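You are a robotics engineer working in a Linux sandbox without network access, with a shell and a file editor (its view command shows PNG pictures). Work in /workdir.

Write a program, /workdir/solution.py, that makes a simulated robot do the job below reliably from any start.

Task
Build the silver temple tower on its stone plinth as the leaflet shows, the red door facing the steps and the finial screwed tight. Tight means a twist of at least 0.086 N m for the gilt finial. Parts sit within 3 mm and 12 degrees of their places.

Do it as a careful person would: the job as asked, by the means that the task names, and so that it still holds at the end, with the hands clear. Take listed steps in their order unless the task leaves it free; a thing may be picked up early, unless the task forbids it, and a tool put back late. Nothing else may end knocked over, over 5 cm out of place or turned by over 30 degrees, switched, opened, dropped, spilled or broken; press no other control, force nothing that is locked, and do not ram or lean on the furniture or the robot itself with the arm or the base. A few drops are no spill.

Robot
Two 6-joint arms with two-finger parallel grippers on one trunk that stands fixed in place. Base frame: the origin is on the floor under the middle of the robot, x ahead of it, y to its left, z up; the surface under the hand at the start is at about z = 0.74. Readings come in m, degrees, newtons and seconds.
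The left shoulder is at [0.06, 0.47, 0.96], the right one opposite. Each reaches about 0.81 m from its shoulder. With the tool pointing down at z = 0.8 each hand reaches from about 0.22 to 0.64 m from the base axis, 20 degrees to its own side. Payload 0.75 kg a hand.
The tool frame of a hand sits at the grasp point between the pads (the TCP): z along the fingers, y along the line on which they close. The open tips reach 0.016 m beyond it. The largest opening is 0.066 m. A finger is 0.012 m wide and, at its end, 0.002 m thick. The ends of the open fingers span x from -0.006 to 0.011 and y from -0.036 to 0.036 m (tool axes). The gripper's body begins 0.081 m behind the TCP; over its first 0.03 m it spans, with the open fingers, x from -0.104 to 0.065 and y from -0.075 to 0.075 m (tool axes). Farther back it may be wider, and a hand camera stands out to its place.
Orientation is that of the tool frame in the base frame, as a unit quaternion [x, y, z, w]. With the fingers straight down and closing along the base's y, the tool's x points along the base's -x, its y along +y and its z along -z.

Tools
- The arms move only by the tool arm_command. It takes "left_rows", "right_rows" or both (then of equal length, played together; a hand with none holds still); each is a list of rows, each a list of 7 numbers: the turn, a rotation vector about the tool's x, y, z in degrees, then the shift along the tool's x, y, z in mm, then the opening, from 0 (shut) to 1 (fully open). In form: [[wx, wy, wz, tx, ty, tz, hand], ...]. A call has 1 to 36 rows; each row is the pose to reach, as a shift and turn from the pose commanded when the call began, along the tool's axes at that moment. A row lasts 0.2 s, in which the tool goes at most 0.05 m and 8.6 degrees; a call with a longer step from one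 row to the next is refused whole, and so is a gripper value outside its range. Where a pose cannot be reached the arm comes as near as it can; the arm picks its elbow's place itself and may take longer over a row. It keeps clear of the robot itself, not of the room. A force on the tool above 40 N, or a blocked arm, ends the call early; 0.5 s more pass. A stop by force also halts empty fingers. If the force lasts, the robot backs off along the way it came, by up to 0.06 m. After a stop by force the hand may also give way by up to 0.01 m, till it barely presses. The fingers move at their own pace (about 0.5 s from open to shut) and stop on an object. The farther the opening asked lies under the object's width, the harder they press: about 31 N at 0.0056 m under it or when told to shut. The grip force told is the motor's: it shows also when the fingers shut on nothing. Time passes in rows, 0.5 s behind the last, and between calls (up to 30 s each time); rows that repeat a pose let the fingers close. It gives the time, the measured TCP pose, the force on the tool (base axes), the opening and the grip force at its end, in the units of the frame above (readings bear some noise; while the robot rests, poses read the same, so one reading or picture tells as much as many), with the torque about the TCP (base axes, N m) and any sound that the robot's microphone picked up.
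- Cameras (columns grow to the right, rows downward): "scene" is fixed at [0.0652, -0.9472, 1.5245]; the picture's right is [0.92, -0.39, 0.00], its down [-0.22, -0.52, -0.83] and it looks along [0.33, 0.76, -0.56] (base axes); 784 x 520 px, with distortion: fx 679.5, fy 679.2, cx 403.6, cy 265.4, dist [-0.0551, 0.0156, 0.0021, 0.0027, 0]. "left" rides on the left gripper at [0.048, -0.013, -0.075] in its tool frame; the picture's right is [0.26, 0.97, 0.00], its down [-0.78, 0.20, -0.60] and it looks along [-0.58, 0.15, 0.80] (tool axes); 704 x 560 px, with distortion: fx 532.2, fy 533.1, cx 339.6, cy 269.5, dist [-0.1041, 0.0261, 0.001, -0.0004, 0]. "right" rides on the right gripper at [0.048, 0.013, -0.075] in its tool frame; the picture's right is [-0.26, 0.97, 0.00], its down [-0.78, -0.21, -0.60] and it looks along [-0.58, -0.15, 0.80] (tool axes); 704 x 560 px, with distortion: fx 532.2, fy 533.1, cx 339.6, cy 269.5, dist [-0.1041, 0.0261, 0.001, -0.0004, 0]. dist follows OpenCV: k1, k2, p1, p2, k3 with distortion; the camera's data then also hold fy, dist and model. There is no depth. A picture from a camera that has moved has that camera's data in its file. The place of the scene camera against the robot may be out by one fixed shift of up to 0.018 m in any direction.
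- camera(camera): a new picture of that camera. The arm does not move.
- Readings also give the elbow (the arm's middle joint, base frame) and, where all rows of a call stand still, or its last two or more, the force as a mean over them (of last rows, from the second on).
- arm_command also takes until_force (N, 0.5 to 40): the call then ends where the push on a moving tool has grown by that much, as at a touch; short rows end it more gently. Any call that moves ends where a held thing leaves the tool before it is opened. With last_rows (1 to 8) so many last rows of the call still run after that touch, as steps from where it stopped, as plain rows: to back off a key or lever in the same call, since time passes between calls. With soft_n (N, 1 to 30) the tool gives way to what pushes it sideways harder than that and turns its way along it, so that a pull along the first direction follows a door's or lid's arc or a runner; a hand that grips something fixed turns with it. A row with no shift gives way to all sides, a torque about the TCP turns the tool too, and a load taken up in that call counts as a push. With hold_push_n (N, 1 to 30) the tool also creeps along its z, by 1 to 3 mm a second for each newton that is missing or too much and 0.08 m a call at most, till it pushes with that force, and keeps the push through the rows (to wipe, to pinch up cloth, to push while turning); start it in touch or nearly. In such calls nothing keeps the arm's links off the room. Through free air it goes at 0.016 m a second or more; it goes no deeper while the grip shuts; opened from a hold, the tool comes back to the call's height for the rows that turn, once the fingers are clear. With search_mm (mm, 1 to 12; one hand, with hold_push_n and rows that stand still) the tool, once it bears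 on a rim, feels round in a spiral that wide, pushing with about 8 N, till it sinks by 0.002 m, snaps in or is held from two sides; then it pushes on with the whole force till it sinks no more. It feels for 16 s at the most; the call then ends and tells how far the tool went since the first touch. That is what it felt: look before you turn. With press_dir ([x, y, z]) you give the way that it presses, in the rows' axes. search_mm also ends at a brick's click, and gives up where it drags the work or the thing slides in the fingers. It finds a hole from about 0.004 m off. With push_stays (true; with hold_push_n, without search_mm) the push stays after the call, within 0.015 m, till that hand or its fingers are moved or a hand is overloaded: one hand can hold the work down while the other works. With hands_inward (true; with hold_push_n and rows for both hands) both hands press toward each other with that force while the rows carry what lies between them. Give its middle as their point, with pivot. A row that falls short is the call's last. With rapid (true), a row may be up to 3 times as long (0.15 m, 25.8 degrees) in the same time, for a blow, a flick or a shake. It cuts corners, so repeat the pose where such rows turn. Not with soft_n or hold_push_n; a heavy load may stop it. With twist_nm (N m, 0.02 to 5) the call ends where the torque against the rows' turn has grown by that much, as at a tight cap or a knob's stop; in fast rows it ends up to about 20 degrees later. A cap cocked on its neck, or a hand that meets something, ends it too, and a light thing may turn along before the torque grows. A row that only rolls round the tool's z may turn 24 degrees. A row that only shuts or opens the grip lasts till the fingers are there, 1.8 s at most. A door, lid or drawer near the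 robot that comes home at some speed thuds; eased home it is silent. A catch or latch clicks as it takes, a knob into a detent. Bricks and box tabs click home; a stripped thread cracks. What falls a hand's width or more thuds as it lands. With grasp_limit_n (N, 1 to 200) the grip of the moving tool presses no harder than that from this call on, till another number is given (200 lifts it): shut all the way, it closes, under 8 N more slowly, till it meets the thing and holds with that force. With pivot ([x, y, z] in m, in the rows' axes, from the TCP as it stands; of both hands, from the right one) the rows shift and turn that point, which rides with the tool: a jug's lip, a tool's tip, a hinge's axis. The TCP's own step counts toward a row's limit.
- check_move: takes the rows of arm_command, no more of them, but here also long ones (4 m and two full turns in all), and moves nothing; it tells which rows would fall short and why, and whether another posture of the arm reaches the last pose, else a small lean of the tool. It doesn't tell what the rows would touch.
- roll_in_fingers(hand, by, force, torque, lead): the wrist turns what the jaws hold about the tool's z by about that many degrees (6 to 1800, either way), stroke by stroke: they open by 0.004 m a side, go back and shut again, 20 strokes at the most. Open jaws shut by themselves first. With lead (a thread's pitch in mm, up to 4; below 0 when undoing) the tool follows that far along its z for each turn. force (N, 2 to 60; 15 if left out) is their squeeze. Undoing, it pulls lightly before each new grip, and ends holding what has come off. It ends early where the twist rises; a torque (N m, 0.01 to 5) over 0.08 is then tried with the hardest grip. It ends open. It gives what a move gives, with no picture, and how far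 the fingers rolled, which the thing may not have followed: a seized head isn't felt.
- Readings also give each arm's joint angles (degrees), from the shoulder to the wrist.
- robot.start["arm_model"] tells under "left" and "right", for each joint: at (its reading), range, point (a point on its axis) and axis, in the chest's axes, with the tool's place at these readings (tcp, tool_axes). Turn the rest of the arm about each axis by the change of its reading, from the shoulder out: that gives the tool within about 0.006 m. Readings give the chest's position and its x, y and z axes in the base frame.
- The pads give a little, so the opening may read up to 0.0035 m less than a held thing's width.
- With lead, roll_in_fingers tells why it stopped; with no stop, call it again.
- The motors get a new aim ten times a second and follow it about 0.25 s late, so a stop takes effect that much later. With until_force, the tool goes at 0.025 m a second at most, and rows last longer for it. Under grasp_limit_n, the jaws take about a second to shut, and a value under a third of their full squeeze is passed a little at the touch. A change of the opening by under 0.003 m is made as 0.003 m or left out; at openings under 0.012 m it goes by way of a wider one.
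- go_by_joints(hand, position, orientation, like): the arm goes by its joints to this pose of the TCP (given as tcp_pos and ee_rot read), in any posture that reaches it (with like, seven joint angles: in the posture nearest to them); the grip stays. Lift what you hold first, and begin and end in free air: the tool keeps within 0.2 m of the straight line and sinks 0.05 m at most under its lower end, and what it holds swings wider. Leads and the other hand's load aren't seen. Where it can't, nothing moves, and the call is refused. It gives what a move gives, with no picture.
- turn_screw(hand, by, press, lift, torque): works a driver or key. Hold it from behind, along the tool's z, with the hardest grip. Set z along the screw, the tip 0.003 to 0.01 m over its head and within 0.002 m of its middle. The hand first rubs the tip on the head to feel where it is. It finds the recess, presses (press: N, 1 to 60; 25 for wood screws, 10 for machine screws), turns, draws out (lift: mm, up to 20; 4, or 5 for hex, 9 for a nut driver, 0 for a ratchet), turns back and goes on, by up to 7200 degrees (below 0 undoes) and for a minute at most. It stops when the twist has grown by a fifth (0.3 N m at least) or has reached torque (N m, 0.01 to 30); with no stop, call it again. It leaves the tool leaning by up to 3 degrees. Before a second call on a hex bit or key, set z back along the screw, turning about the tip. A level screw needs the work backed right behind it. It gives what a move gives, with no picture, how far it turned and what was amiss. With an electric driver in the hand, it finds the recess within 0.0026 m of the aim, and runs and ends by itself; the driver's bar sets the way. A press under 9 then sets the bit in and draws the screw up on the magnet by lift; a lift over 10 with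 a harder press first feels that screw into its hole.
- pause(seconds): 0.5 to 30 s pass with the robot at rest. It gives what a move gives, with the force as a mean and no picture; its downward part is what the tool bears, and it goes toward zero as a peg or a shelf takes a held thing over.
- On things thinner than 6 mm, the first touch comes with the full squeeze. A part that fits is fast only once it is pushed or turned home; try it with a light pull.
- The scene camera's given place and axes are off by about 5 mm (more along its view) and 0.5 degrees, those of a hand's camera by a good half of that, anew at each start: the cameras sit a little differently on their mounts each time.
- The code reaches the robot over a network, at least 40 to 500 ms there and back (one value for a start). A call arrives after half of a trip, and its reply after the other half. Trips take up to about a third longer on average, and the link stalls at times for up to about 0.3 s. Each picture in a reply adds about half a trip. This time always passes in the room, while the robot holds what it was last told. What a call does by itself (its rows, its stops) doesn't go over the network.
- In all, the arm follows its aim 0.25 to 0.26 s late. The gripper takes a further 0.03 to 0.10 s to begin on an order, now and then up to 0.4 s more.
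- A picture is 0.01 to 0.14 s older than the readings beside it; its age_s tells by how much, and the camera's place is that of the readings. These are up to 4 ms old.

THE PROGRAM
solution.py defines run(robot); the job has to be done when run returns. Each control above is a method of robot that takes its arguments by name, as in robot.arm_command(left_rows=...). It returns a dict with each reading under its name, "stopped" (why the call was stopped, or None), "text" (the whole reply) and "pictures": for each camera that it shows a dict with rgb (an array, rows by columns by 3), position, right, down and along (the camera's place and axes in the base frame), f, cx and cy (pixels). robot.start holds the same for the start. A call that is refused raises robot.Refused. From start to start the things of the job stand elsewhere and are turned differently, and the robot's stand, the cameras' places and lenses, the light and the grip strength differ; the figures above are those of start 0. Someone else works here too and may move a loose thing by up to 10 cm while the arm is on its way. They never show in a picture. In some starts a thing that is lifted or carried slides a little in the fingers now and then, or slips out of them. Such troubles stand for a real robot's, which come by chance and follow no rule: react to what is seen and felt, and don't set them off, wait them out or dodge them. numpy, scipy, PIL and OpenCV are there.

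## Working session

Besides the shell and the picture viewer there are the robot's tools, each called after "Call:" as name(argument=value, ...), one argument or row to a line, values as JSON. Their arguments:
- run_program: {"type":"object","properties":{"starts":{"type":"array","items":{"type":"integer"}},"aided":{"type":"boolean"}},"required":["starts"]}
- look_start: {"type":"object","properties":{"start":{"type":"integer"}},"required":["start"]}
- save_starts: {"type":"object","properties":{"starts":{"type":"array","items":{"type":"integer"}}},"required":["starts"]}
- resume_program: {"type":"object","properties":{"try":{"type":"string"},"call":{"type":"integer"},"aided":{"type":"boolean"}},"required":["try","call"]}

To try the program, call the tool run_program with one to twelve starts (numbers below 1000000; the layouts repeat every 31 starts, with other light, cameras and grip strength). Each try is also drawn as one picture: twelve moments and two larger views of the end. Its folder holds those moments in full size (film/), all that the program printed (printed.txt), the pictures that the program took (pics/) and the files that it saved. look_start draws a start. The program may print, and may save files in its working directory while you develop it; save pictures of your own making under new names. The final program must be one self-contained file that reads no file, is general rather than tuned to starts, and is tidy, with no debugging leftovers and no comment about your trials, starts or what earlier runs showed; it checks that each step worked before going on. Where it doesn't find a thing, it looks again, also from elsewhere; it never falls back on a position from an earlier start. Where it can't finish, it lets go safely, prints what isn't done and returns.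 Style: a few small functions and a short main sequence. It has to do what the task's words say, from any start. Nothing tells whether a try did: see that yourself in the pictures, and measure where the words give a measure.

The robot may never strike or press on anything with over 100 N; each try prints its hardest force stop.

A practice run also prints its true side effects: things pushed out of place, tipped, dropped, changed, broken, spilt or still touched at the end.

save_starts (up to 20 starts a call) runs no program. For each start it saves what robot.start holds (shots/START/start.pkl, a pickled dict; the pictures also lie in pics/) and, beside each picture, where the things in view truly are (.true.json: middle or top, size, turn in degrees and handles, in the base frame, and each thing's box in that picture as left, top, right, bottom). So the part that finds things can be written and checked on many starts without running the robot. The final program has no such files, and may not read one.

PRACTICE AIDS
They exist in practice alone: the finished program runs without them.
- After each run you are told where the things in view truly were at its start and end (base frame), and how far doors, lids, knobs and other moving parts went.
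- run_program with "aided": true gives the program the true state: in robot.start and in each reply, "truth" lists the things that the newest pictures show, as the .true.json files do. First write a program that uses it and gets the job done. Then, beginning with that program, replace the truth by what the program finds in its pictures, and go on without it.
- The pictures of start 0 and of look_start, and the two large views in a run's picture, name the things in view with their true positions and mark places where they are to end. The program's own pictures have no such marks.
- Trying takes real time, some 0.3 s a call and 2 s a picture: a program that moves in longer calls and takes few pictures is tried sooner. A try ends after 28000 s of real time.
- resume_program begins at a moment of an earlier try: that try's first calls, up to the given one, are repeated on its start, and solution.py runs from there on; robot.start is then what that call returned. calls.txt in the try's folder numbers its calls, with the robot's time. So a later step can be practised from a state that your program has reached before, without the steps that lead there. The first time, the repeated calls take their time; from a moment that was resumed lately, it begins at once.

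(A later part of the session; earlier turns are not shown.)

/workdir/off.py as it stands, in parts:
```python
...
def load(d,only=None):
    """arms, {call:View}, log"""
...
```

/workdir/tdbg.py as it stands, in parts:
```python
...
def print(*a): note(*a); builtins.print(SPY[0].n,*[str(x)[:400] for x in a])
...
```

Call:
run_program(
  starts=[168,169,170,171,172,173,174,175,176,177,178,179],
  aided=true,
)

```text
start 168: the program ran to its end; ended at 1795 s after 1034 calls; force stops 0; side effects: none; picture: runs/027_start168/film.png
truly, at the start (base frame, m): stone plinth middle [0.473, 0.106, 0.851], turned -7.0 degrees; silver terrace middle [0.454, -0.1, 0.747], turned 85.0 degrees; silver shrine room middle [0.255, 0.213, 0.755], turned -23.0 degrees; widest silver roof middle [0.484, 0.299, 0.748], turned 132.0 degrees; gilt spacer middle [0.24, 0.382, 0.745], turned -45.0 degrees; wide silver roof middle [0.232, -0.194, 0.748], turned -84.0 degrees; gilt spacer middle [0.603, 0.406, 0.745], turned -33.0 degrees; medium silver roof middle [0.355, 0.142, 0.748], turned 92.0 degrees; gilt spacer middle [0.249, -0.089, 0.745], turned 111.0 degrees; narrow silver roof middle [0.307, -0.165, 0.748], turned -113.0 degrees; gilt spacer middle [0.345, 0.029, 0.745], turned 71.0 degrees; narrowest silver roof middle [0.356, -0.034, 0.748], turned 43.0 degrees; silver crown block middle [0.572, -0.04, 0.745], turned -82.0 degrees; gilt finial middle [0.272, -0.032, 0.749], turned 63.0 degrees; yellow calico mop middle [0.325, -0.305, 0.748], turned -90.0 degrees; red polish stick middle [0.259, -0.32, 0.767], turned -100.0 degrees
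truly, at the end (base frame, m): stone plinth middle [0.458, 0.138, 0.851], turned -7.0 degrees; silver terrace middle [0.459, 0.147, 0.775], turned 81.0 degrees; widest silver roof middle [0.459, 0.147, 0.82], turned 82.0 degrees; wide silver roof middle [0.459, 0.147, 0.848], turned -98.0 degrees; medium silver roof middle [0.459, 0.147, 0.876], turned 82.0 degrees; narrow silver roof middle [0.459, 0.147, 0.904], turned -99.0 degrees; narrowest silver roof middle [0.459, 0.147, 0.932], turned -10.0 degrees; silver crown block middle [0.459, 0.147, 0.946], turned -101.0 degrees; gilt finial middle [0.459, 0.147, 0.968], turned 165.0 degrees; tan polish stick middle [0.259, -0.448, 0.767], turned -86.0 degrees; green polish stick middle [0.259, -0.512, 0.767], turned -79.0 degrees; blue polish stick middle [0.259, -0.384, 0.767], turned -93.0 degrees; black bristle mop middle [0.325, -0.445, 0.748], turned -90.0 degrees; purple rouge mop middle [0.325, -0.515, 0.748], turned -90.0 degrees; red polish stick middle [0.259, -0.32, 0.767], turned -100.0 degrees; white finishing mop middle [0.325, -0.375, 0.748], turned -90.0 degrees
181   [call 181 arm_command stopped: stopped in row 6 (left hand): the held thing left the tool; the commanded pose is now the measured one]
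181 Trying again, as stopped in row 6 (left hand): the held thing left the tool; the commanded pose is now the measured one.
377 Trying again, as the spacer is not between the pads, which are 0 mm apart.
586   [call 586 arm_command stopped: stopped in row 7 (left hand): the held thing left the tool; the commanded pose is now the measured one]
586 Trying again, as stopped in row 7 (left hand): the held thing left the tool; the commanded pose is now the measured one.
1033 The tower is built and the finial is tight.

start 169: the program ran to its end; ended at 2779 s after 1514 calls; force stops 21, the hardest at 40 N; side effects: none; picture: runs/027_start169/film.png
truly, at the start (base frame, m): stone plinth middle [0.418, 0.015, 0.851], turned 180.0 degrees; silver terrace middle [0.481, -0.224, 0.747], turned -128.0 degrees; silver shrine room middle [0.271, 0.169, 0.755], turned -53.0 degrees; widest silver roof middle [0.48, 0.276, 0.748], turned -139.0 degrees; gilt spacer middle [0.495, 0.409, 0.745], turned 11.0 degrees; wide silver roof middle [0.532, -0.064, 0.748], turned 3.0 degrees; gilt spacer middle [0.442, 0.144, 0.745], turned 75.0 degrees; medium silver roof middle [0.313, -0.047, 0.748], turned -46.0 degrees; gilt spacer middle [0.248, -0.133, 0.745], turned 163.0 degrees; narrow silver roof middle [0.341, -0.124, 0.748], turned -57.0 degrees; gilt spacer middle [0.593, 0.041, 0.745], turned -170.0 degrees; narrowest silver roof middle [0.247, 0.075, 0.748], turned -99.0 degrees; silver crown block middle [0.577, 0.1, 0.745], turned -168.0 degrees; gilt finial middle [0.386, 0.195, 0.749], turned 21.0 degrees; yellow calico mop middle [0.325, -0.305, 0.748], turned -90.0 degrees; red polish stick middle [0.259, -0.32, 0.767], turned -100.0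 degrees
truly, at the end (base frame, m): stone plinth middle [0.374, 0.064, 0.851], turned 180.0 degrees; silver terrace middle [0.374, 0.056, 0.775], turned -180.0 degrees; widest silver roof middle [0.373, 0.056, 0.82], turned 89.0 degrees; wide silver roof middle [0.373, 0.056, 0.848], turned 89.0 degrees; medium silver roof middle [0.373, 0.056, 0.876], turned -1.0 degrees; narrow silver roof middle [0.374, 0.055, 0.904], turned 178.0 degrees; narrowest silver roof middle [0.373, 0.055, 0.932], turned 86.0 degrees; silver crown block middle [0.374, 0.056, 0.946], turned 175.0 degrees; gilt finial middle [0.374, 0.055, 0.968], turned -61.0 degrees; tan polish stick middle [0.259, -0.448, 0.767], turned -86.0 degrees; blue polish stick middle [0.259, -0.384, 0.767], turned -93.0 degrees; green polish stick middle [0.259, -0.512, 0.767], turned -79.0 degrees; black bristle mop middle [0.325, -0.445, 0.748], turned -90.0 degrees; red polish stick middle [0.259, -0.32, 0.767], turned -100.0 degrees; purple rouge mop middle [0.325, -0.515, 0.748], turned -90.0 degrees; white finishing mop middle [0.325, -0.375, 0.748], turned -90.0 degrees
ed in row 6 (left hand): the force on the tool passed its limit at 40 N (the readings are from after the stop); the commanded pose is now the measured one]
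626   [call 626 arm_command stopped: stopped in row 4 (left hand): the force on the tool passed its limit at 40 N (the readings are from after the stop); the commanded pose is now the measured one]
628   [call 628 arm_command stopped: stopped in row 7 (left hand): the force on the tool passed its limit at 40 N (the readings are from after the stop); the commanded pose is now the measured one]
630   [call 630 arm_command stopped: stopped in row 6 (left hand): the force on the tool passed its limit at 40 N (the readings are from after the stop); the commanded pose is now the measured one]
630 Trying again, as stopped in row 6 (left hand): the force on the tool passed its limit at 40 N (the readings are from after the stop); the commanded pose is now the measured one.
638   [call 638 arm_command stopped: stopped in row 6 (left hand): the force on the tool passed its limit at 40 N (the readings are from after the stop); the commanded pose is now the measured one]
640   [call 640 arm_command stopped: stopped in row 5 (left hand): the force on the tool passed its limit at 40 N (the readings are from after the stop); the commanded pose is now the measured one]
642   [call 642 arm_command stopped: stopped in row 7 (left hand): the force on the tool passed its limit at 40 N (the readings are from after the stop); the commanded pose is now the measured one]
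644   [call 644 arm_command stopped: stopped in row 7 (left hand): the force on the tool passed its limit at 40 N (the readings are from after the stop); the commanded pose is now the measured one]
644 Trying again, as stopped in row 7 (left hand): the force on the tool passed its limit at 40 N (the readings are from after the stop); the commanded pose is now the measured one.
652   [call 652 arm_command stopped: stopped in row 5 (left hand): the force on the tool passed its limit at 40 N (the readings are from after the stop); the commanded pose is now the measured one]
654   [call 654 arm_command stopped: stopped in row 5 (left hand): the force on the tool passed its limit at 40 N (the readings are from after the stop); the commanded pose is now the measured one]
816 Trying again, as the medium roof has been pushed back in the fingers.
1035 Trying again, as the narrow roof has been pushed back in the fingers.
1513 The tower is built and the finial is tight.

start 170: the program ran to its end; ended at 1449 s after 794 calls; force stops 0; side effects: none; picture: runs/027_start170/film.png
truly, at the start (base frame, m): stone plinth middle [0.393, 0.033, 0.851], turned -18.0 degrees; silver terrace middle [0.572, -0.2, 0.747], turned 69.0 degrees; silver shrine room middle [0.526, 0.314, 0.755], turned -156.0 degrees; widest silver roof middle [0.425, 0.197, 0.748], turned -143.0 degrees; gilt spacer middle [0.29, 0.031, 0.745], turned -133.0 degrees; wide silver roof middle [0.291, -0.283, 0.748], turned -70.0 degrees; gilt spacer middle [0.527, 0.007, 0.745], turned -165.0 degrees; medium silver roof middle [0.264, -0.093, 0.748], turned 178.0 degrees; gilt spacer middle [0.346, -0.216, 0.745], turned -58.0 degrees; narrow silver roof middle [0.354, -0.127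, 0.748], turned 44.0 degrees; gilt spacer middle [0.523, 0.158, 0.745], turned 148.0 degrees; narrowest silver roof middle [0.438, -0.234, 0.748], turned 128.0 degrees; silver crown block middle [0.445, 0.325, 0.745], turned -47.0 degrees; gilt finial middle [0.317, 0.177, 0.749], turned -149.0 degrees; steel roller middle [0.46, 0.475, 0.765], turned -2.0 degrees; small brass gear middle [0.357, 0.445, 0.752], turned -90.0 degrees
truly, at the end (base frame, m): stone plinth middle [0.378, 0.068, 0.851], turned -18.0 degrees; silver terrace middle [0.381, 0.076, 0.775], turned 71.0 degrees; silver shrine room middle [0.381, 0.076, 0.797], turned -18.0 degrees; widest silver roof middle [0.38, 0.076, 0.82], turned -108.0 degrees; wide silver roof middle [0.381, 0.076, 0.848], turned 162.0 degrees; medium silver roof middle [0.38, 0.076, 0.876], turned 72.0 degrees; narrow silver roof middle [0.38, 0.076, 0.904], turned -19.0 degrees; narrowest silver roof middle [0.38, 0.076, 0.932], turned 69.0 degrees; silver crown block middle [0.381, 0.076, 0.946], turned -116.0 degrees; gilt finial middle [0.381, 0.076, 0.969], turned 72.0 degrees; knurled steel nut middle [0.272, 0.44, 0.753], turned -90.0 degrees; knurled steel nut middle [0.272, 0.495, 0.753], turned -90.0 degrees; yellow calico mop middle [0.325, -0.405, 0.748], turned -90.0 degrees; knurled steel nut middle [0.272, 0.55, 0.753], turned -90.0 degrees; knurled steel nut middle [0.272, 0.605, 0.753], turned -90.0 degrees; duster middle [0.466, -0.51, 0.758], its own corners [[0.551, -0.454, 0.744], [0.538, -0.532, 0.766], [0.374, -0.563, 0.744], [0.419, -0.432, 0.741]], 26% lying open
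549   [call 549 arm_command stopped: stopped in row 16 (left hand): the held thing left the tool; the commanded pose is now the measured one]
549 Trying again, as stopped in row 16 (left hand): the held thing left the tool; the commanded pose is now the measured one.
793 The tower is built and the finial is tight.

start 171: the program ran to its end; ended at 2060 s after 986 calls; force stops 0; side effects: none; picture: runs/027_start171/film.png
truly, at the start (base frame, m): stone plinth middle [0.546, 0.041, 0.851], turned -136.0 degrees; silver terrace middle [0.528, -0.108, 0.747], turned 170.0 degrees; silver shrine room middle [0.425, -0.099, 0.755], turned -105.0 degrees; widest silver roof middle [0.651, 0.191, 0.748], turned 18.0 degrees; gilt spacer middle [0.342, 0.131, 0.745], turned -155.0 degrees; wide silver roof middle [0.417, 0.015, 0.748], turned -6.0 degrees; gilt spacer middle [0.63, -0.154, 0.745], turned -59.0 degrees; medium silver roof middle [0.36, -0.188, 0.748], turned 79.0 degrees; gilt spacer middle [0.399, -0.3, 0.745], turned -79.0 degrees; narrow silver roof middle [0.572, -0.21, 0.748], turned 88.0 degrees; gilt spacer middle [0.286, -0.051, 0.745], turned -129.0 degrees; narrowest silver roof middle [0.55, 0.158, 0.748], turned -99.0 degrees; silver crown block middle [0.437, 0.27, 0.745], turned 26.0 degrees; gilt finial middle [0.396, 0.104, 0.749], turned -149.0 degrees; red polish stick middle [0.309, -0.37, 0.767], turned -100.0 degrees; yellow calico mop middle [0.375, -0.355, 0.748], turned -90.0 degrees
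truly, at the end (base frame, m): stone plinth middle [0.464, 0.148, 0.851], turned -148.0 degrees; silver terrace middle [0.469, 0.14, 0.775], turned -58.0 degrees; widest silver roof middle [0.469, 0.14, 0.82], turned 122.0 degrees; wide silver roof middle [0.47, 0.14, 0.848], turned 31.0 degrees; medium silver roof middle [0.469, 0.14, 0.876], turned -59.0 degrees; narrow silver roof middle [0.469, 0.14, 0.904], turned -149.0 degrees; narrowest silver roof middle [0.469, 0.141, 0.932], turned 30.0 degrees; silver crown block middle [0.469, 0.14, 0.946], turned -69.0 degrees; gilt finial middle [0.469, 0.14, 0.969], turned 136.0 degrees; blue polish stick middle [0.309, -0.434, 0.767], turned -93.0 degrees; tan polish stick middle [0.309, -0.498, 0.767], turned -86.0 degrees; red polish stick middle [0.309, -0.37, 0.767], turned -100.0 degrees; knurled steel nut middle [0.322, 0.49, 0.753], turned -90.0 degrees; green polish stick middle [0.309, -0.562, 0.767], turned -79.0 degrees; knurled steel nut middle [0.322, 0.545, 0.753], turned -90.0 degrees; white finishing mop middle [0.375, -0.425, 0.748], turned -90.0 degrees
74   [call 74 arm_command stopped: stopped in row 18 (left hand): the held thing left the tool; the commanded pose is now the measured one]
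74 Trying again, as stopped in row 18 (left hand): the held thing left the tool; the commanded pose is now the measured one.
985 The tower is built and the finial is tight.

start 172: the program ran to its end; ended at 1912 s after 1024 calls; force stops 0; side effects: none; picture: runs/027_start172/film.png
truly, at the start (base frame, m): stone plinth middle [0.43, -0.1, 0.851], turned -125.0 degrees; silver terrace middle [0.593, -0.206, 0.747], turned 173.0 degrees; silver shrine room middle [0.388, 0.181, 0.755], turned 118.0 degrees; widest silver roof middle [0.533, 0.275, 0.748], turned 145.0 degrees; gilt spacer middle [0.314, 0.258, 0.745], turned 26.0 degrees; wide silver roof middle [0.3, -0.201, 0.748], turned -167.0 degrees; gilt spacer middle [0.468, 0.012, 0.745], turned 96.0 degrees; medium silver roof middle [0.298, 0.183, 0.748], turned -102.0 degrees; gilt spacer middle [0.605, -0.108, 0.745], turned 151.0 degrees; narrow silver roof middle [0.378, -0.312, 0.748], turned 124.0 degrees; gilt spacer middle [0.602, -0.051, 0.745], turned -8.0 degrees; narrowest silver roof middle [0.468, -0.231, 0.748], turned -157.0 degrees; silver crown block middle [0.378, 0.119, 0.745], turned 65.0 degrees; gilt finial middle [0.416, 0.048, 0.749], turned 60.0 degrees; yellow calico mop middle [0.325, -0.405, 0.748], turned -90.0 degrees; red polish stick middle [0.259, -0.42, 0.767], turned -100.0 degrees
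truly, at the end (base frame, m): stone plinth middle [0.351, -0.041, 0.851], turned -131.0 degrees; silver terrace middle [0.358, -0.046, 0.775], turned 139.0 degrees; widest silver roof middle [0.358, -0.047, 0.82], turned 49.0 degrees; gilt spacer middle [0.358, -0.046, 0.918], turned -134.0 degrees; wide silver roof middle [0.357, -0.046, 0.848], turned 50.0 degrees; medium silver roof middle [0.358, -0.047, 0.876], turned 138.0 degrees; narrow silver roof middle [0.358, -0.047, 0.904], turned 47.0 degrees; narrowest silver roof middle [0.357, -0.047, 0.932], turned 45.0 degrees; silver crown block middle [0.358, -0.046, 0.946], turned 134.0 degrees; gilt finial middle [0.358, -0.047, 0.969], turned 3.0 degrees; red polish stick middle [0.259, -0.42, 0.767], turned -100.0 degrees; blue polish stick middle [0.259, -0.484, 0.767], turned -93.0 degrees; tan polish stick middle [0.259, -0.548, 0.767], turned -86.0 degrees; knurled steel nut middle [0.272, 0.44, 0.753], turned -90.0 degrees; white finishing mop middle [0.325, -0.475, 0.748], turned -90.0 degrees; yellow calico mop middle [0.325, -0.405, 0.748], turned -90.0 degrees
140 Trying again, as the shrine room has shifted in the fingers.
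1023 The tower is built and the finial is tight.

start 173: the program ran to its end; ended at 2423 s after 1213 calls; force stops 0; side effects: none; picture: runs/027_start173/film.png
truly, at the start (base frame, m): stone plinth middle [0.446, -0.055, 0.851], turned -97.0 degrees; silver terrace middle [0.207, -0.128, 0.747], turned -110.0 degrees; silver shrine room middle [0.369, 0.083, 0.755], turned 105.0 degrees; widest silver roof middle [0.369, 0.277, 0.748], turned 61.0 degrees; gilt spacer middle [0.307, -0.064, 0.745], turned 28.0 degrees; wide silver roof middle [0.243, -0.341, 0.748], turned -3.0 degrees; gilt spacer middle [0.478, 0.249, 0.745], turned -6.0 degrees; medium silver roof middle [0.423, 0.181, 0.748], turned 64.0 degrees; gilt spacer middle [0.38, -0.184, 0.745], turned 140.0 degrees; narrow silver roof middle [0.221, -0.025, 0.748], turned 180.0 degrees; gilt spacer middle [0.291, -0.011, 0.745], turned 174.0 degrees; narrowest silver roof middle [0.305, -0.254, 0.748], turned -108.0 degrees; silver crown block middle [0.561, -0.058, 0.745], turned 60.0 degrees; gilt finial middle [0.253, 0.048, 0.749], turned -62.0 degrees; small brass gear middle [0.307, 0.445, 0.752], turned -90.0 degrees; steel roller middle [0.41, 0.475, 0.765], turned -2.0 degrees
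truly, at the end (base frame, m): stone plinth middle [0.41, -0.102, 0.851], turned -100.0 degrees; silver terrace middle [0.418, -0.104, 0.775], turned 81.0 degrees; widest silver roof middle [0.418, -0.104, 0.82], turned -8.0 degrees; wide silver roof middle [0.419, -0.104, 0.848], turned -100.0 degrees; gilt spacer middle [0.419, -0.104, 0.918], turned 168.0 degrees; medium silver roof middle [0.418, -0.104, 0.876], turned -10.0 degrees; narrow silver roof middle [0.419, -0.104, 0.904], turned 78.0 degrees; narrowest silver roof middle [0.418, -0.104, 0.932], turned 77.0 degrees; silver crown block middle [0.418, -0.104, 0.946], turned -14.0 degrees; gilt finial middle [0.419, -0.104, 0.969], turned 40.0 degrees; red polish stick middle [0.209, -0.42, 0.767], turned -100.0 degrees; blue polish stick middle [0.209, -0.484, 0.767], turned -93.0 degrees; steel roller middle [0.41, 0.475, 0.765], turned -2.0 degrees; small brass gear middle [0.307, 0.445, 0.752], turned -90.0 degrees; white finishing mop middle [0.275, -0.475, 0.748], turned -90.0 degrees; knurled steel nut middle [0.222, 0.44, 0.753], turned -90.0 degrees
183 Trying again, as the widest roof is not where it should be.
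302 Trying again, as the widest roof is not to be seen on the tower.
415   [call 415 arm_command stopped: stopped in row 7 (right hand): the held thing left the tool; the commanded pose is now the measured one]
415 Trying again, as stopped in row 7 (right hand): the held thing left the tool; the commanded pose is now the measured one.
566   [call 566 arm_command stopped: stopped in row 5 (left hand): the held thing left the tool; the commanded pose is now the measured one]
566 Trying again, as stopped in row 5 (left hand): the held thing left the tool; the commanded pose is now the measured one.
1212 The tower is built and the finial is tight.

start 174: the program ran to its end; ended at 2347 s after 1347 calls; force stops 0; side effects: none; picture: runs/027_start174/film.png
truly, at the start (base frame, m): stone plinth middle [0.444, -0.049, 0.851], turned -174.0 degrees; silver terrace middle [0.22, -0.023, 0.747], turned 92.0 degrees; silver shrine room middle [0.307, 0.131, 0.755], turned -144.0 degrees; widest silver roof middle [0.577, 0.283, 0.748], turned 125.0 degrees; gilt spacer middle [0.372, 0.184, 0.745], turned -157.0 degrees; wide silver roof middle [0.379, 0.07, 0.748], turned 98.0 degrees; gilt spacer middle [0.31, -0.045, 0.745], turned -17.0 degrees; medium silver roof middle [0.464, 0.259, 0.748], turned -57.0 degrees; gilt spacer middle [0.356, -0.18, 0.745], turned -162.0 degrees; narrow silver roof middle [0.258, -0.181, 0.748], turned 13.0 degrees; gilt spacer middle [0.358, 0.332, 0.745], turned -174.0 degrees; narrowest silver roof middle [0.448, -0.166, 0.748], turned 166.0 degrees; silver crown block middle [0.216, 0.072, 0.745], turned 144.0 degrees; gilt finial middle [0.273, 0.216, 0.749], turned -118.0 degrees; yellow calico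 mop middle [0.275, -0.355, 0.748], turned -90.0 degrees; red polish stick middle [0.209, -0.37, 0.767], turned -100.0 degrees
truly, at the end (base frame, m): stone plinth middle [0.408, -0.065, 0.851], turned 175.0 degrees; silver terrace middle [0.406, -0.074, 0.775], turned 174.0 degrees; widest silver roof middle [0.407, -0.074, 0.82], turned -6.0 degrees; wide silver roof middle [0.407, -0.074, 0.848], turned -6.0 degrees; medium silver roof middle [0.407, -0.074, 0.876], turned 174.0 degrees; narrow silver roof middle [0.407, -0.074, 0.904], turned 173.0 degrees; gilt spacer middle [0.407, -0.074, 0.918], turned -7.0 degrees; narrowest silver roof middle [0.407, -0.074, 0.932], turned 82.0 degrees; silver crown block middle [0.407, -0.074, 0.946], turned -100.0 degrees; gilt finial middle [0.407, -0.073, 0.969], turned -136.0 degrees; blue polish stick middle [0.209, -0.434, 0.767], turned -93.0 degrees; tan polish stick middle [0.209, -0.498, 0.767], turned -86.0 degrees; red polish stick middle [0.209, -0.37, 0.767], turned -100.0 degrees; white finishing mop middle [0.275, -0.425, 0.748], turned -90.0 degrees; black bristle mop middle [0.275, -0.495, 0.748], turned -90.0 degrees; steel roller middle [0.41, 0.525, 0.765], turned -2.0 degrees
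179 Trying again, as the shrine room has been pushed back in the fingers.
614 Trying again, as the narrow roof is not between the pads, which are 0 mm apart.
842 Trying again, as the finial is not to be seen.
892 Trying again, as the finial is not to be seen.
986 Trying again, as the finial has shifted in the fingers.
1103 Trying again, as the finial has been pushed back in the fingers.
1346 The tower is built and the finial is tight.

start 175: the program ran to its end; ended at 1960 s after 1002 calls; force stops 0; side effects: none; picture: runs/027_start175/film.png
truly, at the start (base frame, m): stone plinth middle [0.283, 0.265, 0.851], turned 170.0 degrees; silver terrace middle [0.315, -0.292, 0.747], turned 6.0 degrees; silver shrine room middle [0.533, -0.057, 0.755], turned -37.0 degrees; widest silver roof middle [0.441, 0.272, 0.748], turned 16.0 degrees; gilt spacer middle [0.549, 0.207, 0.745], turned 15.0 degrees; wide silver roof middle [0.453, -0.099, 0.748], turned 12.0 degrees; gilt spacer middle [0.347, -0.054, 0.745], turned 167.0 degrees; medium silver roof middle [0.533, 0.043, 0.748], turned 141.0 degrees; gilt spacer middle [0.294, -0.134, 0.745], turned 108.0 degrees; narrow silver roof middle [0.566, -0.163, 0.748], turned 87.0 degrees; gilt spacer middle [0.469, 0.02, 0.745], turned -80.0 degrees; narrowest silver roof middle [0.492, -0.175, 0.748], turned -163.0 degrees; silver crown block middle [0.329, -0.204, 0.745], turned 66.0 degrees; gilt finial middle [0.592, 0.107, 0.749], turned -163.0 degrees; small brass gear middle [0.357, 0.395, 0.752], turned -90.0 degrees; knurled steel nut middle [0.272, 0.39, 0.753], turned -90.0 degrees
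truly, at the end (base frame, m): stone plinth middle [0.28, 0.263, 0.851], turned 167.0 degrees; silver terrace middle [0.278, 0.254, 0.775], turned -103.0 degrees; silver shrine room middle [0.278, 0.255, 0.797], turned 167.0 degrees; widest silver roof middle [0.278, 0.255, 0.82], turned 167.0 degrees; wide silver roof middle [0.278, 0.255, 0.848], turned 167.0 degrees; gilt spacer middle [0.278, 0.255, 0.89], turned -103.0 degrees; medium silver roof middle [0.278, 0.255, 0.876], turned -103.0 degrees; gilt spacer middle [0.278, 0.255, 0.918], turned -106.0 degrees; narrow silver roof middle [0.278, 0.255, 0.904], turned 166.0 degrees; gilt spacer middle [0.278, 0.255, 0.862], turned 77.0 degrees; narrowest silver roof middle [0.278, 0.255, 0.932], turned -16.0 degrees; silver crown block middle [0.278, 0.255, 0.946], turned 163.0 degrees; gilt finial middle [0.278, 0.255, 0.969], turned -51.0 degrees; knurled steel nut middle [0.272, 0.445, 0.753], turned -90.0 degrees; knurled steel nut middle [0.272, 0.5, 0.753], turned -90.0 degrees; knurled steel nut middle [0.272, 0.39, 0.753], turned -90.0 degrees
122 Trying again, as the shrine room is not where it should be.
238 Trying again, as the shrine room is not to be seen on the tower.
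1001 The tower is built and the finial is tight.

start 176: the program ran to its end; ended at 1968 s after 1052 calls; force stops 0; side effects: tw finial is still touched; picture: runs/027_start176/film.png
truly, at the start (base frame, m): stone plinth middle [0.431, 0.021, 0.851], turned -76.0 degrees; silver terrace middle [0.493, -0.153, 0.747], turned -132.0 degrees; silver shrine room middle [0.308, 0.184, 0.755], turned 9.0 degrees; widest silver roof middle [0.267, 0.063, 0.748], turned -56.0 degrees; gilt spacer middle [0.552, 0.101, 0.745], turned -80.0 degrees; wide silver roof middle [0.589, -0.096, 0.748], turned 2.0 degrees; gilt spacer middle [0.238, 0.226, 0.745], turned -137.0 degrees; medium silver roof middle [0.551, 0.188, 0.748], turned 79.0 degrees; gilt spacer middle [0.261, -0.03, 0.745], turned 179.0 degrees; narrow silver roof middle [0.351, -0.145, 0.748], turned 176.0 degrees; gilt spacer middle [0.344, 0.12, 0.745], turned -144.0 degrees; narrowest silver roof middle [0.612, 0.015, 0.748], turned 178.0 degrees; silver crown block middle [0.409, -0.238, 0.745], turned -22.0 degrees; gilt finial middle [0.497, 0.281, 0.749], turned 99.0 degrees; red polish stick middle [0.259, -0.37, 0.767], turned -100.0 degrees; yellow calico mop middle [0.325, -0.355, 0.748], turned -90.0 degrees
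truly, at the end (base frame, m): stone plinth middle [0.373, -0.063, 0.851], turned -80.0 degrees; silver terrace middle [0.382, -0.062, 0.775], turned -81.0 degrees; silver shrine room middle [0.382, -0.062, 0.797], turned -81.0 degrees; widest silver roof middle [0.382, -0.061, 0.82], turned 9.0 degrees; gilt spacer middle [0.382, -0.061, 0.89], turned -171.0 degrees; wide silver roof middle [0.382, -0.062, 0.848], turned -81.0 degrees; gilt spacer middle [0.382, -0.061, 0.918], turned 10.0 degrees; medium silver roof middle [0.382, -0.062, 0.876], turned 99.0 degrees; narrow silver roof middle [0.382, -0.061, 0.904], turned 99.0 degrees; narrowest silver roof middle [0.382, -0.061, 0.932], turned 100.0 degrees; silver crown block middle [0.382, -0.061, 0.945], turned -171.0 degrees; gilt finial middle [0.382, -0.063, 1.007], turned 81.0 degrees; knurled steel nut middle [0.272, 0.49, 0.753], turned -90.0 degrees; knurled steel nut middle [0.272, 0.545, 0.753], turned -90.0 degrees; small brass gear middle [0.357, 0.495, 0.752], turned -90.0 degrees; steel roller middle [0.46, 0.525, 0.765], turned -2.0 degrees
84 Trying again, as the terrace is not where it should be.
165   [call 165 arm_command stopped: stopped in row 9 (right hand): the held thing left the tool; the commanded pose is now the measured one]
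165 Trying again, as stopped in row 9 (right hand): the held thing left the tool; the commanded pose is now the measured one.
281   [call 281 arm_command stopped: stopped in row 7 (right hand): the held thing left the tool; the commanded pose is now the measured one]
281 Trying again, as stopped in row 7 (right hand): the held thing left the tool; the commanded pose is now the measured one.
1016 Trying again, as the finial has been pushed back in the fingers.
1021 Trying again, as no clear way for the right arm.
1026 Trying again, as no clear way for the right arm.
1031 Trying again, as no clear way for the right arm.
1036 Trying again, as no clear way for the right arm.
1041 Trying again, as no clear way for the right arm.
1046 Trying again, as no clear way for the right arm.
1051 The arms are not back at rest, as no clear way for the right arm.
1051 Not done: the finial is not on the tower, the finial is not tight.

start 177: the program ran to its end; ended at 1850 s after 910 calls; force stops 0; side effects: none; picture: runs/027_start177/film.png
truly, at the start (base frame, m): stone plinth middle [0.419, 0.052, 0.851], turned -98.0 degrees; silver terrace middle [0.454, -0.132, 0.747], turned -24.0 degrees; silver shrine room middle [0.569, -0.202, 0.755], turned 74.0 degrees; widest silver roof middle [0.435, 0.258, 0.748], turned -143.0 degrees; gilt spacer middle [0.544, 0.132, 0.745], turned 49.0 degrees; wide silver roof middle [0.451, -0.311, 0.748], turned -58.0 degrees; gilt spacer middle [0.661, 0.189, 0.745], turned 55.0 degrees; medium silver roof middle [0.414, 0.17, 0.748], turned -78.0 degrees; gilt spacer middle [0.374, -0.151, 0.745], turned 62.0 degrees; narrow silver roof middle [0.503, -0.231, 0.748], turned 68.0 degrees; gilt spacer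 middle [0.27, 0.009, 0.745], turned -99.0 degrees; narrowest silver roof middle [0.613, -0.033, 0.748], turned -103.0 degrees; silver crown block middle [0.593, -0.084, 0.745], turned -9.0 degrees; gilt finial middle [0.261, -0.105, 0.749], turned 130.0 degrees; small brass gear middle [0.357, 0.445, 0.752], turned -90.0 degrees; knurled steel nut middle [0.272, 0.44, 0.753], turned -90.0 degrees
truly, at the end (base frame, m): stone plinth middle [0.377, 0.07, 0.851], turned -97.0 degrees; silver terrace middle [0.386, 0.069, 0.775], turned -6.0 degrees; widest silver roof middle [0.387, 0.069, 0.82], turned 83.0 degrees; wide silver roof middle [0.386, 0.069, 0.848], turned 173.0 degrees; medium silver roof middle [0.387, 0.069, 0.876], turned -7.0 degrees; narrow silver roof middle [0.386, 0.068, 0.904], turned 82.0 degrees; narrowest silver roof middle [0.386, 0.069, 0.932], turned -103.0 degrees; silver crown block middle [0.386, 0.069, 0.946], turned 70.0 degrees; gilt finial middle [0.386, 0.069, 0.969], turned 14.0 degrees; red polish stick middle [0.259, -0.42, 0.767], turned -100.0 degrees; knurled steel nut middle [0.272, 0.44, 0.753], turned -90.0 degrees; knurled steel nut middle [0.272, 0.495, 0.753], turned -90.0 degrees; white finishing mop middle [0.325, -0.475, 0.748], turned -90.0 degrees; small brass gear middle [0.357, 0.445, 0.752], turned -90.0 degrees; yellow calico mop middle [0.325, -0.405, 0.748], turned -90.0 degrees; knurled steel nut middle [0.272, 0.55, 0.753], turned -90.0 degrees
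909 The tower is built and the finial is tight.

start 178: the program ran to its end; ended at 1627 s after 874 calls; force stops 0; side effects: none; picture: runs/027_start178/film.png
truly, at the start (base frame, m): stone plinth middle [0.41, -0.05, 0.851], turned 83.0 degrees; silver terrace middle [0.488, 0.11, 0.747], turned -135.0 degrees; silver shrine room middle [0.455, 0.237, 0.755], turned -64.0 degrees; widest silver roof middle [0.365, 0.289, 0.748], turned 172.0 degrees; gilt spacer middle [0.383, 0.056, 0.745], turned 156.0 degrees; wide silver roof middle [0.534, -0.276, 0.748], turned -136.0 degrees; gilt spacer middle [0.629, 0.25, 0.745], turned -50.0 degrees; medium silver roof middle [0.295, 0.108, 0.748], turned 2.0 degrees; gilt spacer middle [0.23, -0.006, 0.745], turned -167.0 degrees; narrow silver roof middle [0.324, -0.274, 0.748], turned -68.0 degrees; gilt spacer middle [0.62, -0.02, 0.745], turned -12.0 degrees; narrowest silver roof middle [0.493, -0.208, 0.748], turned 176.0 degrees; silver crown block middle [0.331, -0.161, 0.745], turned 145.0 degrees; gilt finial middle [0.407, -0.172, 0.749], turned 137.0 degrees; knurled steel nut middle [0.272, 0.44, 0.753], turned -90.0 degrees; small brass gear middle [0.357, 0.445, 0.752], turned -90.0 degrees
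truly, at the end (base frame, m): stone plinth middle [0.392, -0.067, 0.851], turned 82.0 degrees; silver terrace middle [0.384, -0.065, 0.775], turned 82.0 degrees; silver shrine room middle [0.384, -0.065, 0.797], turned 82.0 degrees; widest silver roof middle [0.384, -0.066, 0.82], turned -8.0 degrees; wide silver roof middle [0.384, -0.066, 0.848], turned -98.0 degrees; gilt spacer middle [0.383, -0.066, 0.918], turned -100.0 degrees; medium silver roof middle [0.384, -0.066, 0.876], turned 172.0 degrees; narrow silver roof middle [0.384, -0.066, 0.904], turned 80.0 degrees; narrowest silver roof middle [0.383, -0.066, 0.932], turned 169.0 degrees; silver crown block middle [0.383, -0.066, 0.946], turned -12.0 degrees; gilt finial middle [0.383, -0.066, 0.969], turned -146.0 degrees; red polish stick middle [0.259, -0.42, 0.767], turned -100.0 degrees; knurled steel nut middle [0.272, 0.44, 0.753], turned -90.0 degrees; knurled steel nut middle [0.272, 0.495, 0.753], turned -90.0 degrees; yellow calico mop middle [0.325, -0.405, 0.748], turned -90.0 degrees; small brass gear middle [0.357, 0.445, 0.752], turned -90.0 degrees
873 The tower is built and the finial is tight.

start 179: the program ran to its end; ended at 1075 s after 538 calls; force stops 0; side effects: none; picture: runs/027_start179/film.png
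truly, at the start (base frame, m): stone plinth middle [0.34, 0.036, 0.851], turned -92.0 degrees; silver terrace middle [0.391, -0.099, 0.747], turned 20.0 degrees; silver shrine room middle [0.208, 0.34, 0.755], turned 4.0 degrees; widest silver roof middle [0.466, 0.183, 0.748], turned -14.0 degrees; gilt spacer middle [0.209, 0.141, 0.745], turned -26.0 degrees; wide silver roof middle [0.208, -0.237, 0.748], turned -112.0 degrees; gilt spacer middle [0.278, 0.178, 0.745], turned -102.0 degrees; medium silver roof middle [0.202, 0.083, 0.748], turned 3.0 degrees; gilt spacer middle [0.515, -0.035, 0.745], turned -37.0 degrees; narrow silver roof middle [0.394, -0.18, 0.748], turned 147.0 degrees; gilt spacer middle [0.185, -0.089, 0.745], turned -169.0 degrees; narrowest silver roof middle [0.463, 0.003, 0.748], turned -36.0 degrees; silver crown block middle [0.251, -0.129, 0.745], turned -162.0 degrees; gilt finial middle [0.458, 0.292, 0.749], turned -67.0 degrees; yellow calico mop middle [0.275, -0.305, 0.748], turned -90.0 degrees; red polish stick middle [0.209, -0.32, 0.767], turned -100.0 degrees
truly, at the end (base frame, m): stone plinth middle [0.377, 0.068, 0.851], turned -96.0 degrees; silver terrace middle [0.385, 0.067, 0.775], turned -7.0 degrees; silver shrine room middle [0.208, 0.34, 0.755], turned 4.0 degrees; widest silver roof middle [0.466, 0.183, 0.748], turned -14.0 degrees; gilt spacer middle [0.209, 0.141, 0.745], turned -26.0 degrees; wide silver roof middle [0.208, -0.237, 0.748], turned -112.0 degrees; gilt spacer middle [0.278, 0.178, 0.745], turned -102.0 degrees; medium silver roof middle [0.202, 0.083, 0.748], turned 3.0 degrees; gilt spacer middle [0.515, -0.035, 0.745], turned -37.0 degrees; narrow silver roof middle [0.394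, -0.18, 0.748], turned 147.0 degrees; gilt spacer middle [0.185, -0.089, 0.745], turned -169.0 degrees; narrowest silver roof middle [0.475, -0.069, 0.748], turned -36.0 degrees; silver crown block middle [0.251, -0.129, 0.745], turned -162.0 degrees; gilt finial middle [0.458, 0.292, 0.749], turned -67.0 degrees; tan polish stick middle [0.209, -0.448, 0.767], turned -86.0 degrees; green polish stick middle [0.209, -0.512, 0.767], turned -79.0 degrees
134 Trying again, as the shrine room is not where it should be.
206 Trying again, as the shrine room is not where it should be.
277 Trying again, as the shrine room is not where it should be.
348 Trying again, as the shrine room is not where it should be.
419 Trying again, as the shrine room is not where it should be.
474 Trying again, as the shrine room is not where it should be.
529 Trying again, as the shrine room is not where it should be.
537 Not done: the shrine room is not on the tower, the widest roof is not on the tower, the spacer is not on the tower, the wide roof is not on the tower, the spacer is not on the tower, the medium roof is not on the tower, the spacer is not on the tower, the narrow roof is not on the tower, the spacer is not on the tower, the narrowest roof is not on the tower, the crown block is not on the tower, th
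```

```bash
cd /workdir; cat > cr.py <<'E'
"""crown yaw against the plinth during tightening, and final offsets of all parts"""
import pickle,glob,sys,numpy as np
for d in sorted(glob.glob('runs/%s*'%sys.argv[1])):
    L=pickle.load(open(d+'/log.pkl','rb')); P=None; h=[]
    for l in L[1:]:
        if l[0]=='camera':
            T={t['name']:t for t in l[3].get('truth') or []}; P=T.get('stone plinth',P); c=T.get('silver crown block')
            if c and c['centre'][2]>.93 and P:
                v=((c['yaw']-P['yaw']+45)%90-45,c['tilt'],P['yaw'])
                if not h or h[-1][1:]!=v: h.append((l[1],)+v)
    print(d[-3:],' '.join('%d:%.0f/%s/%s'%x for x in h[-7:]))
    print('     ',[' '.join(l.split())[:330] for l in open(d+'/notes.txt') if ' tight ' in l or 'friction' in l])
E
python3 cr.py 027;  python3 cr.py 025 | grep -v "^   "; python3 - <<'E'
import pickle
L=pickle.load(open('runs/027_start177/log.pkl','rb')); print([t for t in L[-1][3]['truth'] if 'crown' in t['name'] or 'finial' in t['name']])
E
```

```text
168 808:0/4/-7.0 813:0/3/-7.0 822:0/2/-7.0 834:0/0/-7.0 1034:-4/0/-7.0
      ['894 friction 0.043', '1025 tight [0.03 0.04 0.03 0.08 0.04 0.14 0.02 0.22 0.25] 0.2279']
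169 1311:0/3/-180.0 1321:0/0/-180.0 1363:-2/0/-180.0 1435:-2/0/180.0 1473:-1/0/180.0 1490:-2/0/180.0 1514:-5/0/180.0
      ['1378 friction 0.047', '1505 tight [0.01 0.03 0.03 0.02 0.01 0.18 0.1 ] 0.2272']
170 560:-5/0/-17.0 737:-4/0/-18.0 794:-8/0/-18.0
      ['659 friction 0.046', '784 tight [-0.01 0.02 0.03 0.02 0.06 0.03 0.07 0.13 0.19] 0.2276']
171 766:1/1/-147.0 783:1/0/-147.0 857:0/0/-147.0 876:-1/0/-147.0 938:-10/0/-147.0 959:-8/0/-147.0 986:-11/0/-148.0
      ['837 friction 0.026', '977 tight [-0. 0.05 0.06 0.01 0.05 -0.03 0.12 0.08 0.13 0.19] 0.2283']
172 775:-1/3/-125.0 791:-1/2/-125.0 808:0/0/-125.0 958:-1/0/-126.0 979:0/0/-127.0 1024:-5/0/-131.0
      ['875 friction 0.026', '1015 tight [ 0.04 0.01 -0.01 0.05 0.03 0.08 0.11 0.08 0.15 0.18] 0.229']
173 958:1/2/-97.0 981:1/0/-97.0 1055:0/0/-97.0 1130:0/0/-98.0 1168:1/0/-98.0 1189:0/0/-98.0 1213:-4/0/-100.0
      ['1072 friction 0.031', '1204 tight [0.03 0.05 0.03 0.05 0.06 0.05 0.09 0.08 0.12 0.15] 0.228']
174 822:0/0/179.0 831:0/1/179.0 842:0/0/179.0 1229:0/0/178.0 1285:-1/0/178.0 1323:0/0/177.0 1347:-5/0/175.0
      ['1207 friction 0.043', '1338 tight [0.01 0.01 0.01 0.06 0.09 0.1 0.08 0.12 0.12 0.15] 0.229']
175 771:0/4/170.0 773:0/1/170.0 799:1/0/170.0 850:0/0/170.0 906:0/0/169.0 980:0/0/168.0 1002:-4/0/167.0
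      ['863 friction 0.042', '993 tight [0.02 0.03 0.02 0.04 0.07 0.05 0.06 0.14 0.15] 0.2281']
176 925:0/4/-80.0 927:0/2/-80.0 948:0/23/-80.0 963:-1/0/-80.0
      []
177 649:0/1/-97.0 651:0/2/-97.0 657:0/1/-97.0 672:0/0/-97.0 867:-10/0/-97.0 910:-13/0/-97.0
      ['753 friction 0.012', '901 tight [ 0.04 -0.01 0.05 0.04 0.02 0.04 0.03 0.08 0.13 0.17] 0.2293']
178 611:0/1/82.0 613:1/1/82.0 615:0/1/82.0 620:1/1/82.0 634:-1/0/82.0 763:0/0/82.0 874:-4/0/82.0
      ['716 friction 0.016', '865 tight [0.04 0.03 0.03 0.05 0.07 0.13 0.09 0.1 0.09 0.14] 0.2278']
179 
      []
125 795:1/4/119.0 797:1/1/119.0 799:2/1/119.0 817:1/0/119.0 931:0/0/119.0 1014:-10/0/119.0 1040:-14/0/119.0
126 
127 674:1/0/15.0 708:0/0/16.0 734:0/0/17.0 757:0/0/18.0 805:-5/0/19.0 826:-4/0/20.0 851:-6/0/21.0
128 
129 728:1/2/-176.0 752:1/0/-176.0
130 687:0/1/173.0 712:0/0/173.0 859:-2/0/171.0 923:-5/0/171.0
131 
132 663:1/1/161.0 673:1/0/161.0 750:0/0/161.0 803:4/0/160.0 842:3/0/160.0 879:2/0/160.0 903:-3/0/160.0
133 908:0/0/75.0 1135:1/0/75.0 1165:0/0/75.0 1225:-7/0/75.0 1243:-7/0/76.0 1279:-8/0/76.0 1300:-9/0/75.0
134 633:-1/3/-177.0 635:-1/2/-177.0 641:-1/1/-177.0 659:-1/0/-177.0
135 704:-1/2/81.0 706:-1/1/81.0 734:-1/0/81.0 816:0/0/81.0 883:1/0/80.0 902:0/0/80.0 965:-3/0/79.0
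136 594:-2/4/-83.0 596:-2/6/-83.0 600:-2/5/-83.0 617:0/0/-83.0 713:1/0/-83.0 792:-3/0/-84.0 834:-6/0/-84.0
[{'name': 'silver crown block', 'centre': [0.386, 0.069, 0.946], 'size': [0.022, 0.022, 0.01], 'yaw': 70.0, 'tilt': 0, 'foot_top_z': [0.941, 0.951]}, {'name': 'gilt finial', 'centre': [0.386, 0.069, 0.969], 'size': [0.017, 0.018, 0.036], 'yaw': 14.0, 'tilt': 0, 'foot_top_z': [0.951, 0.987]}]
```

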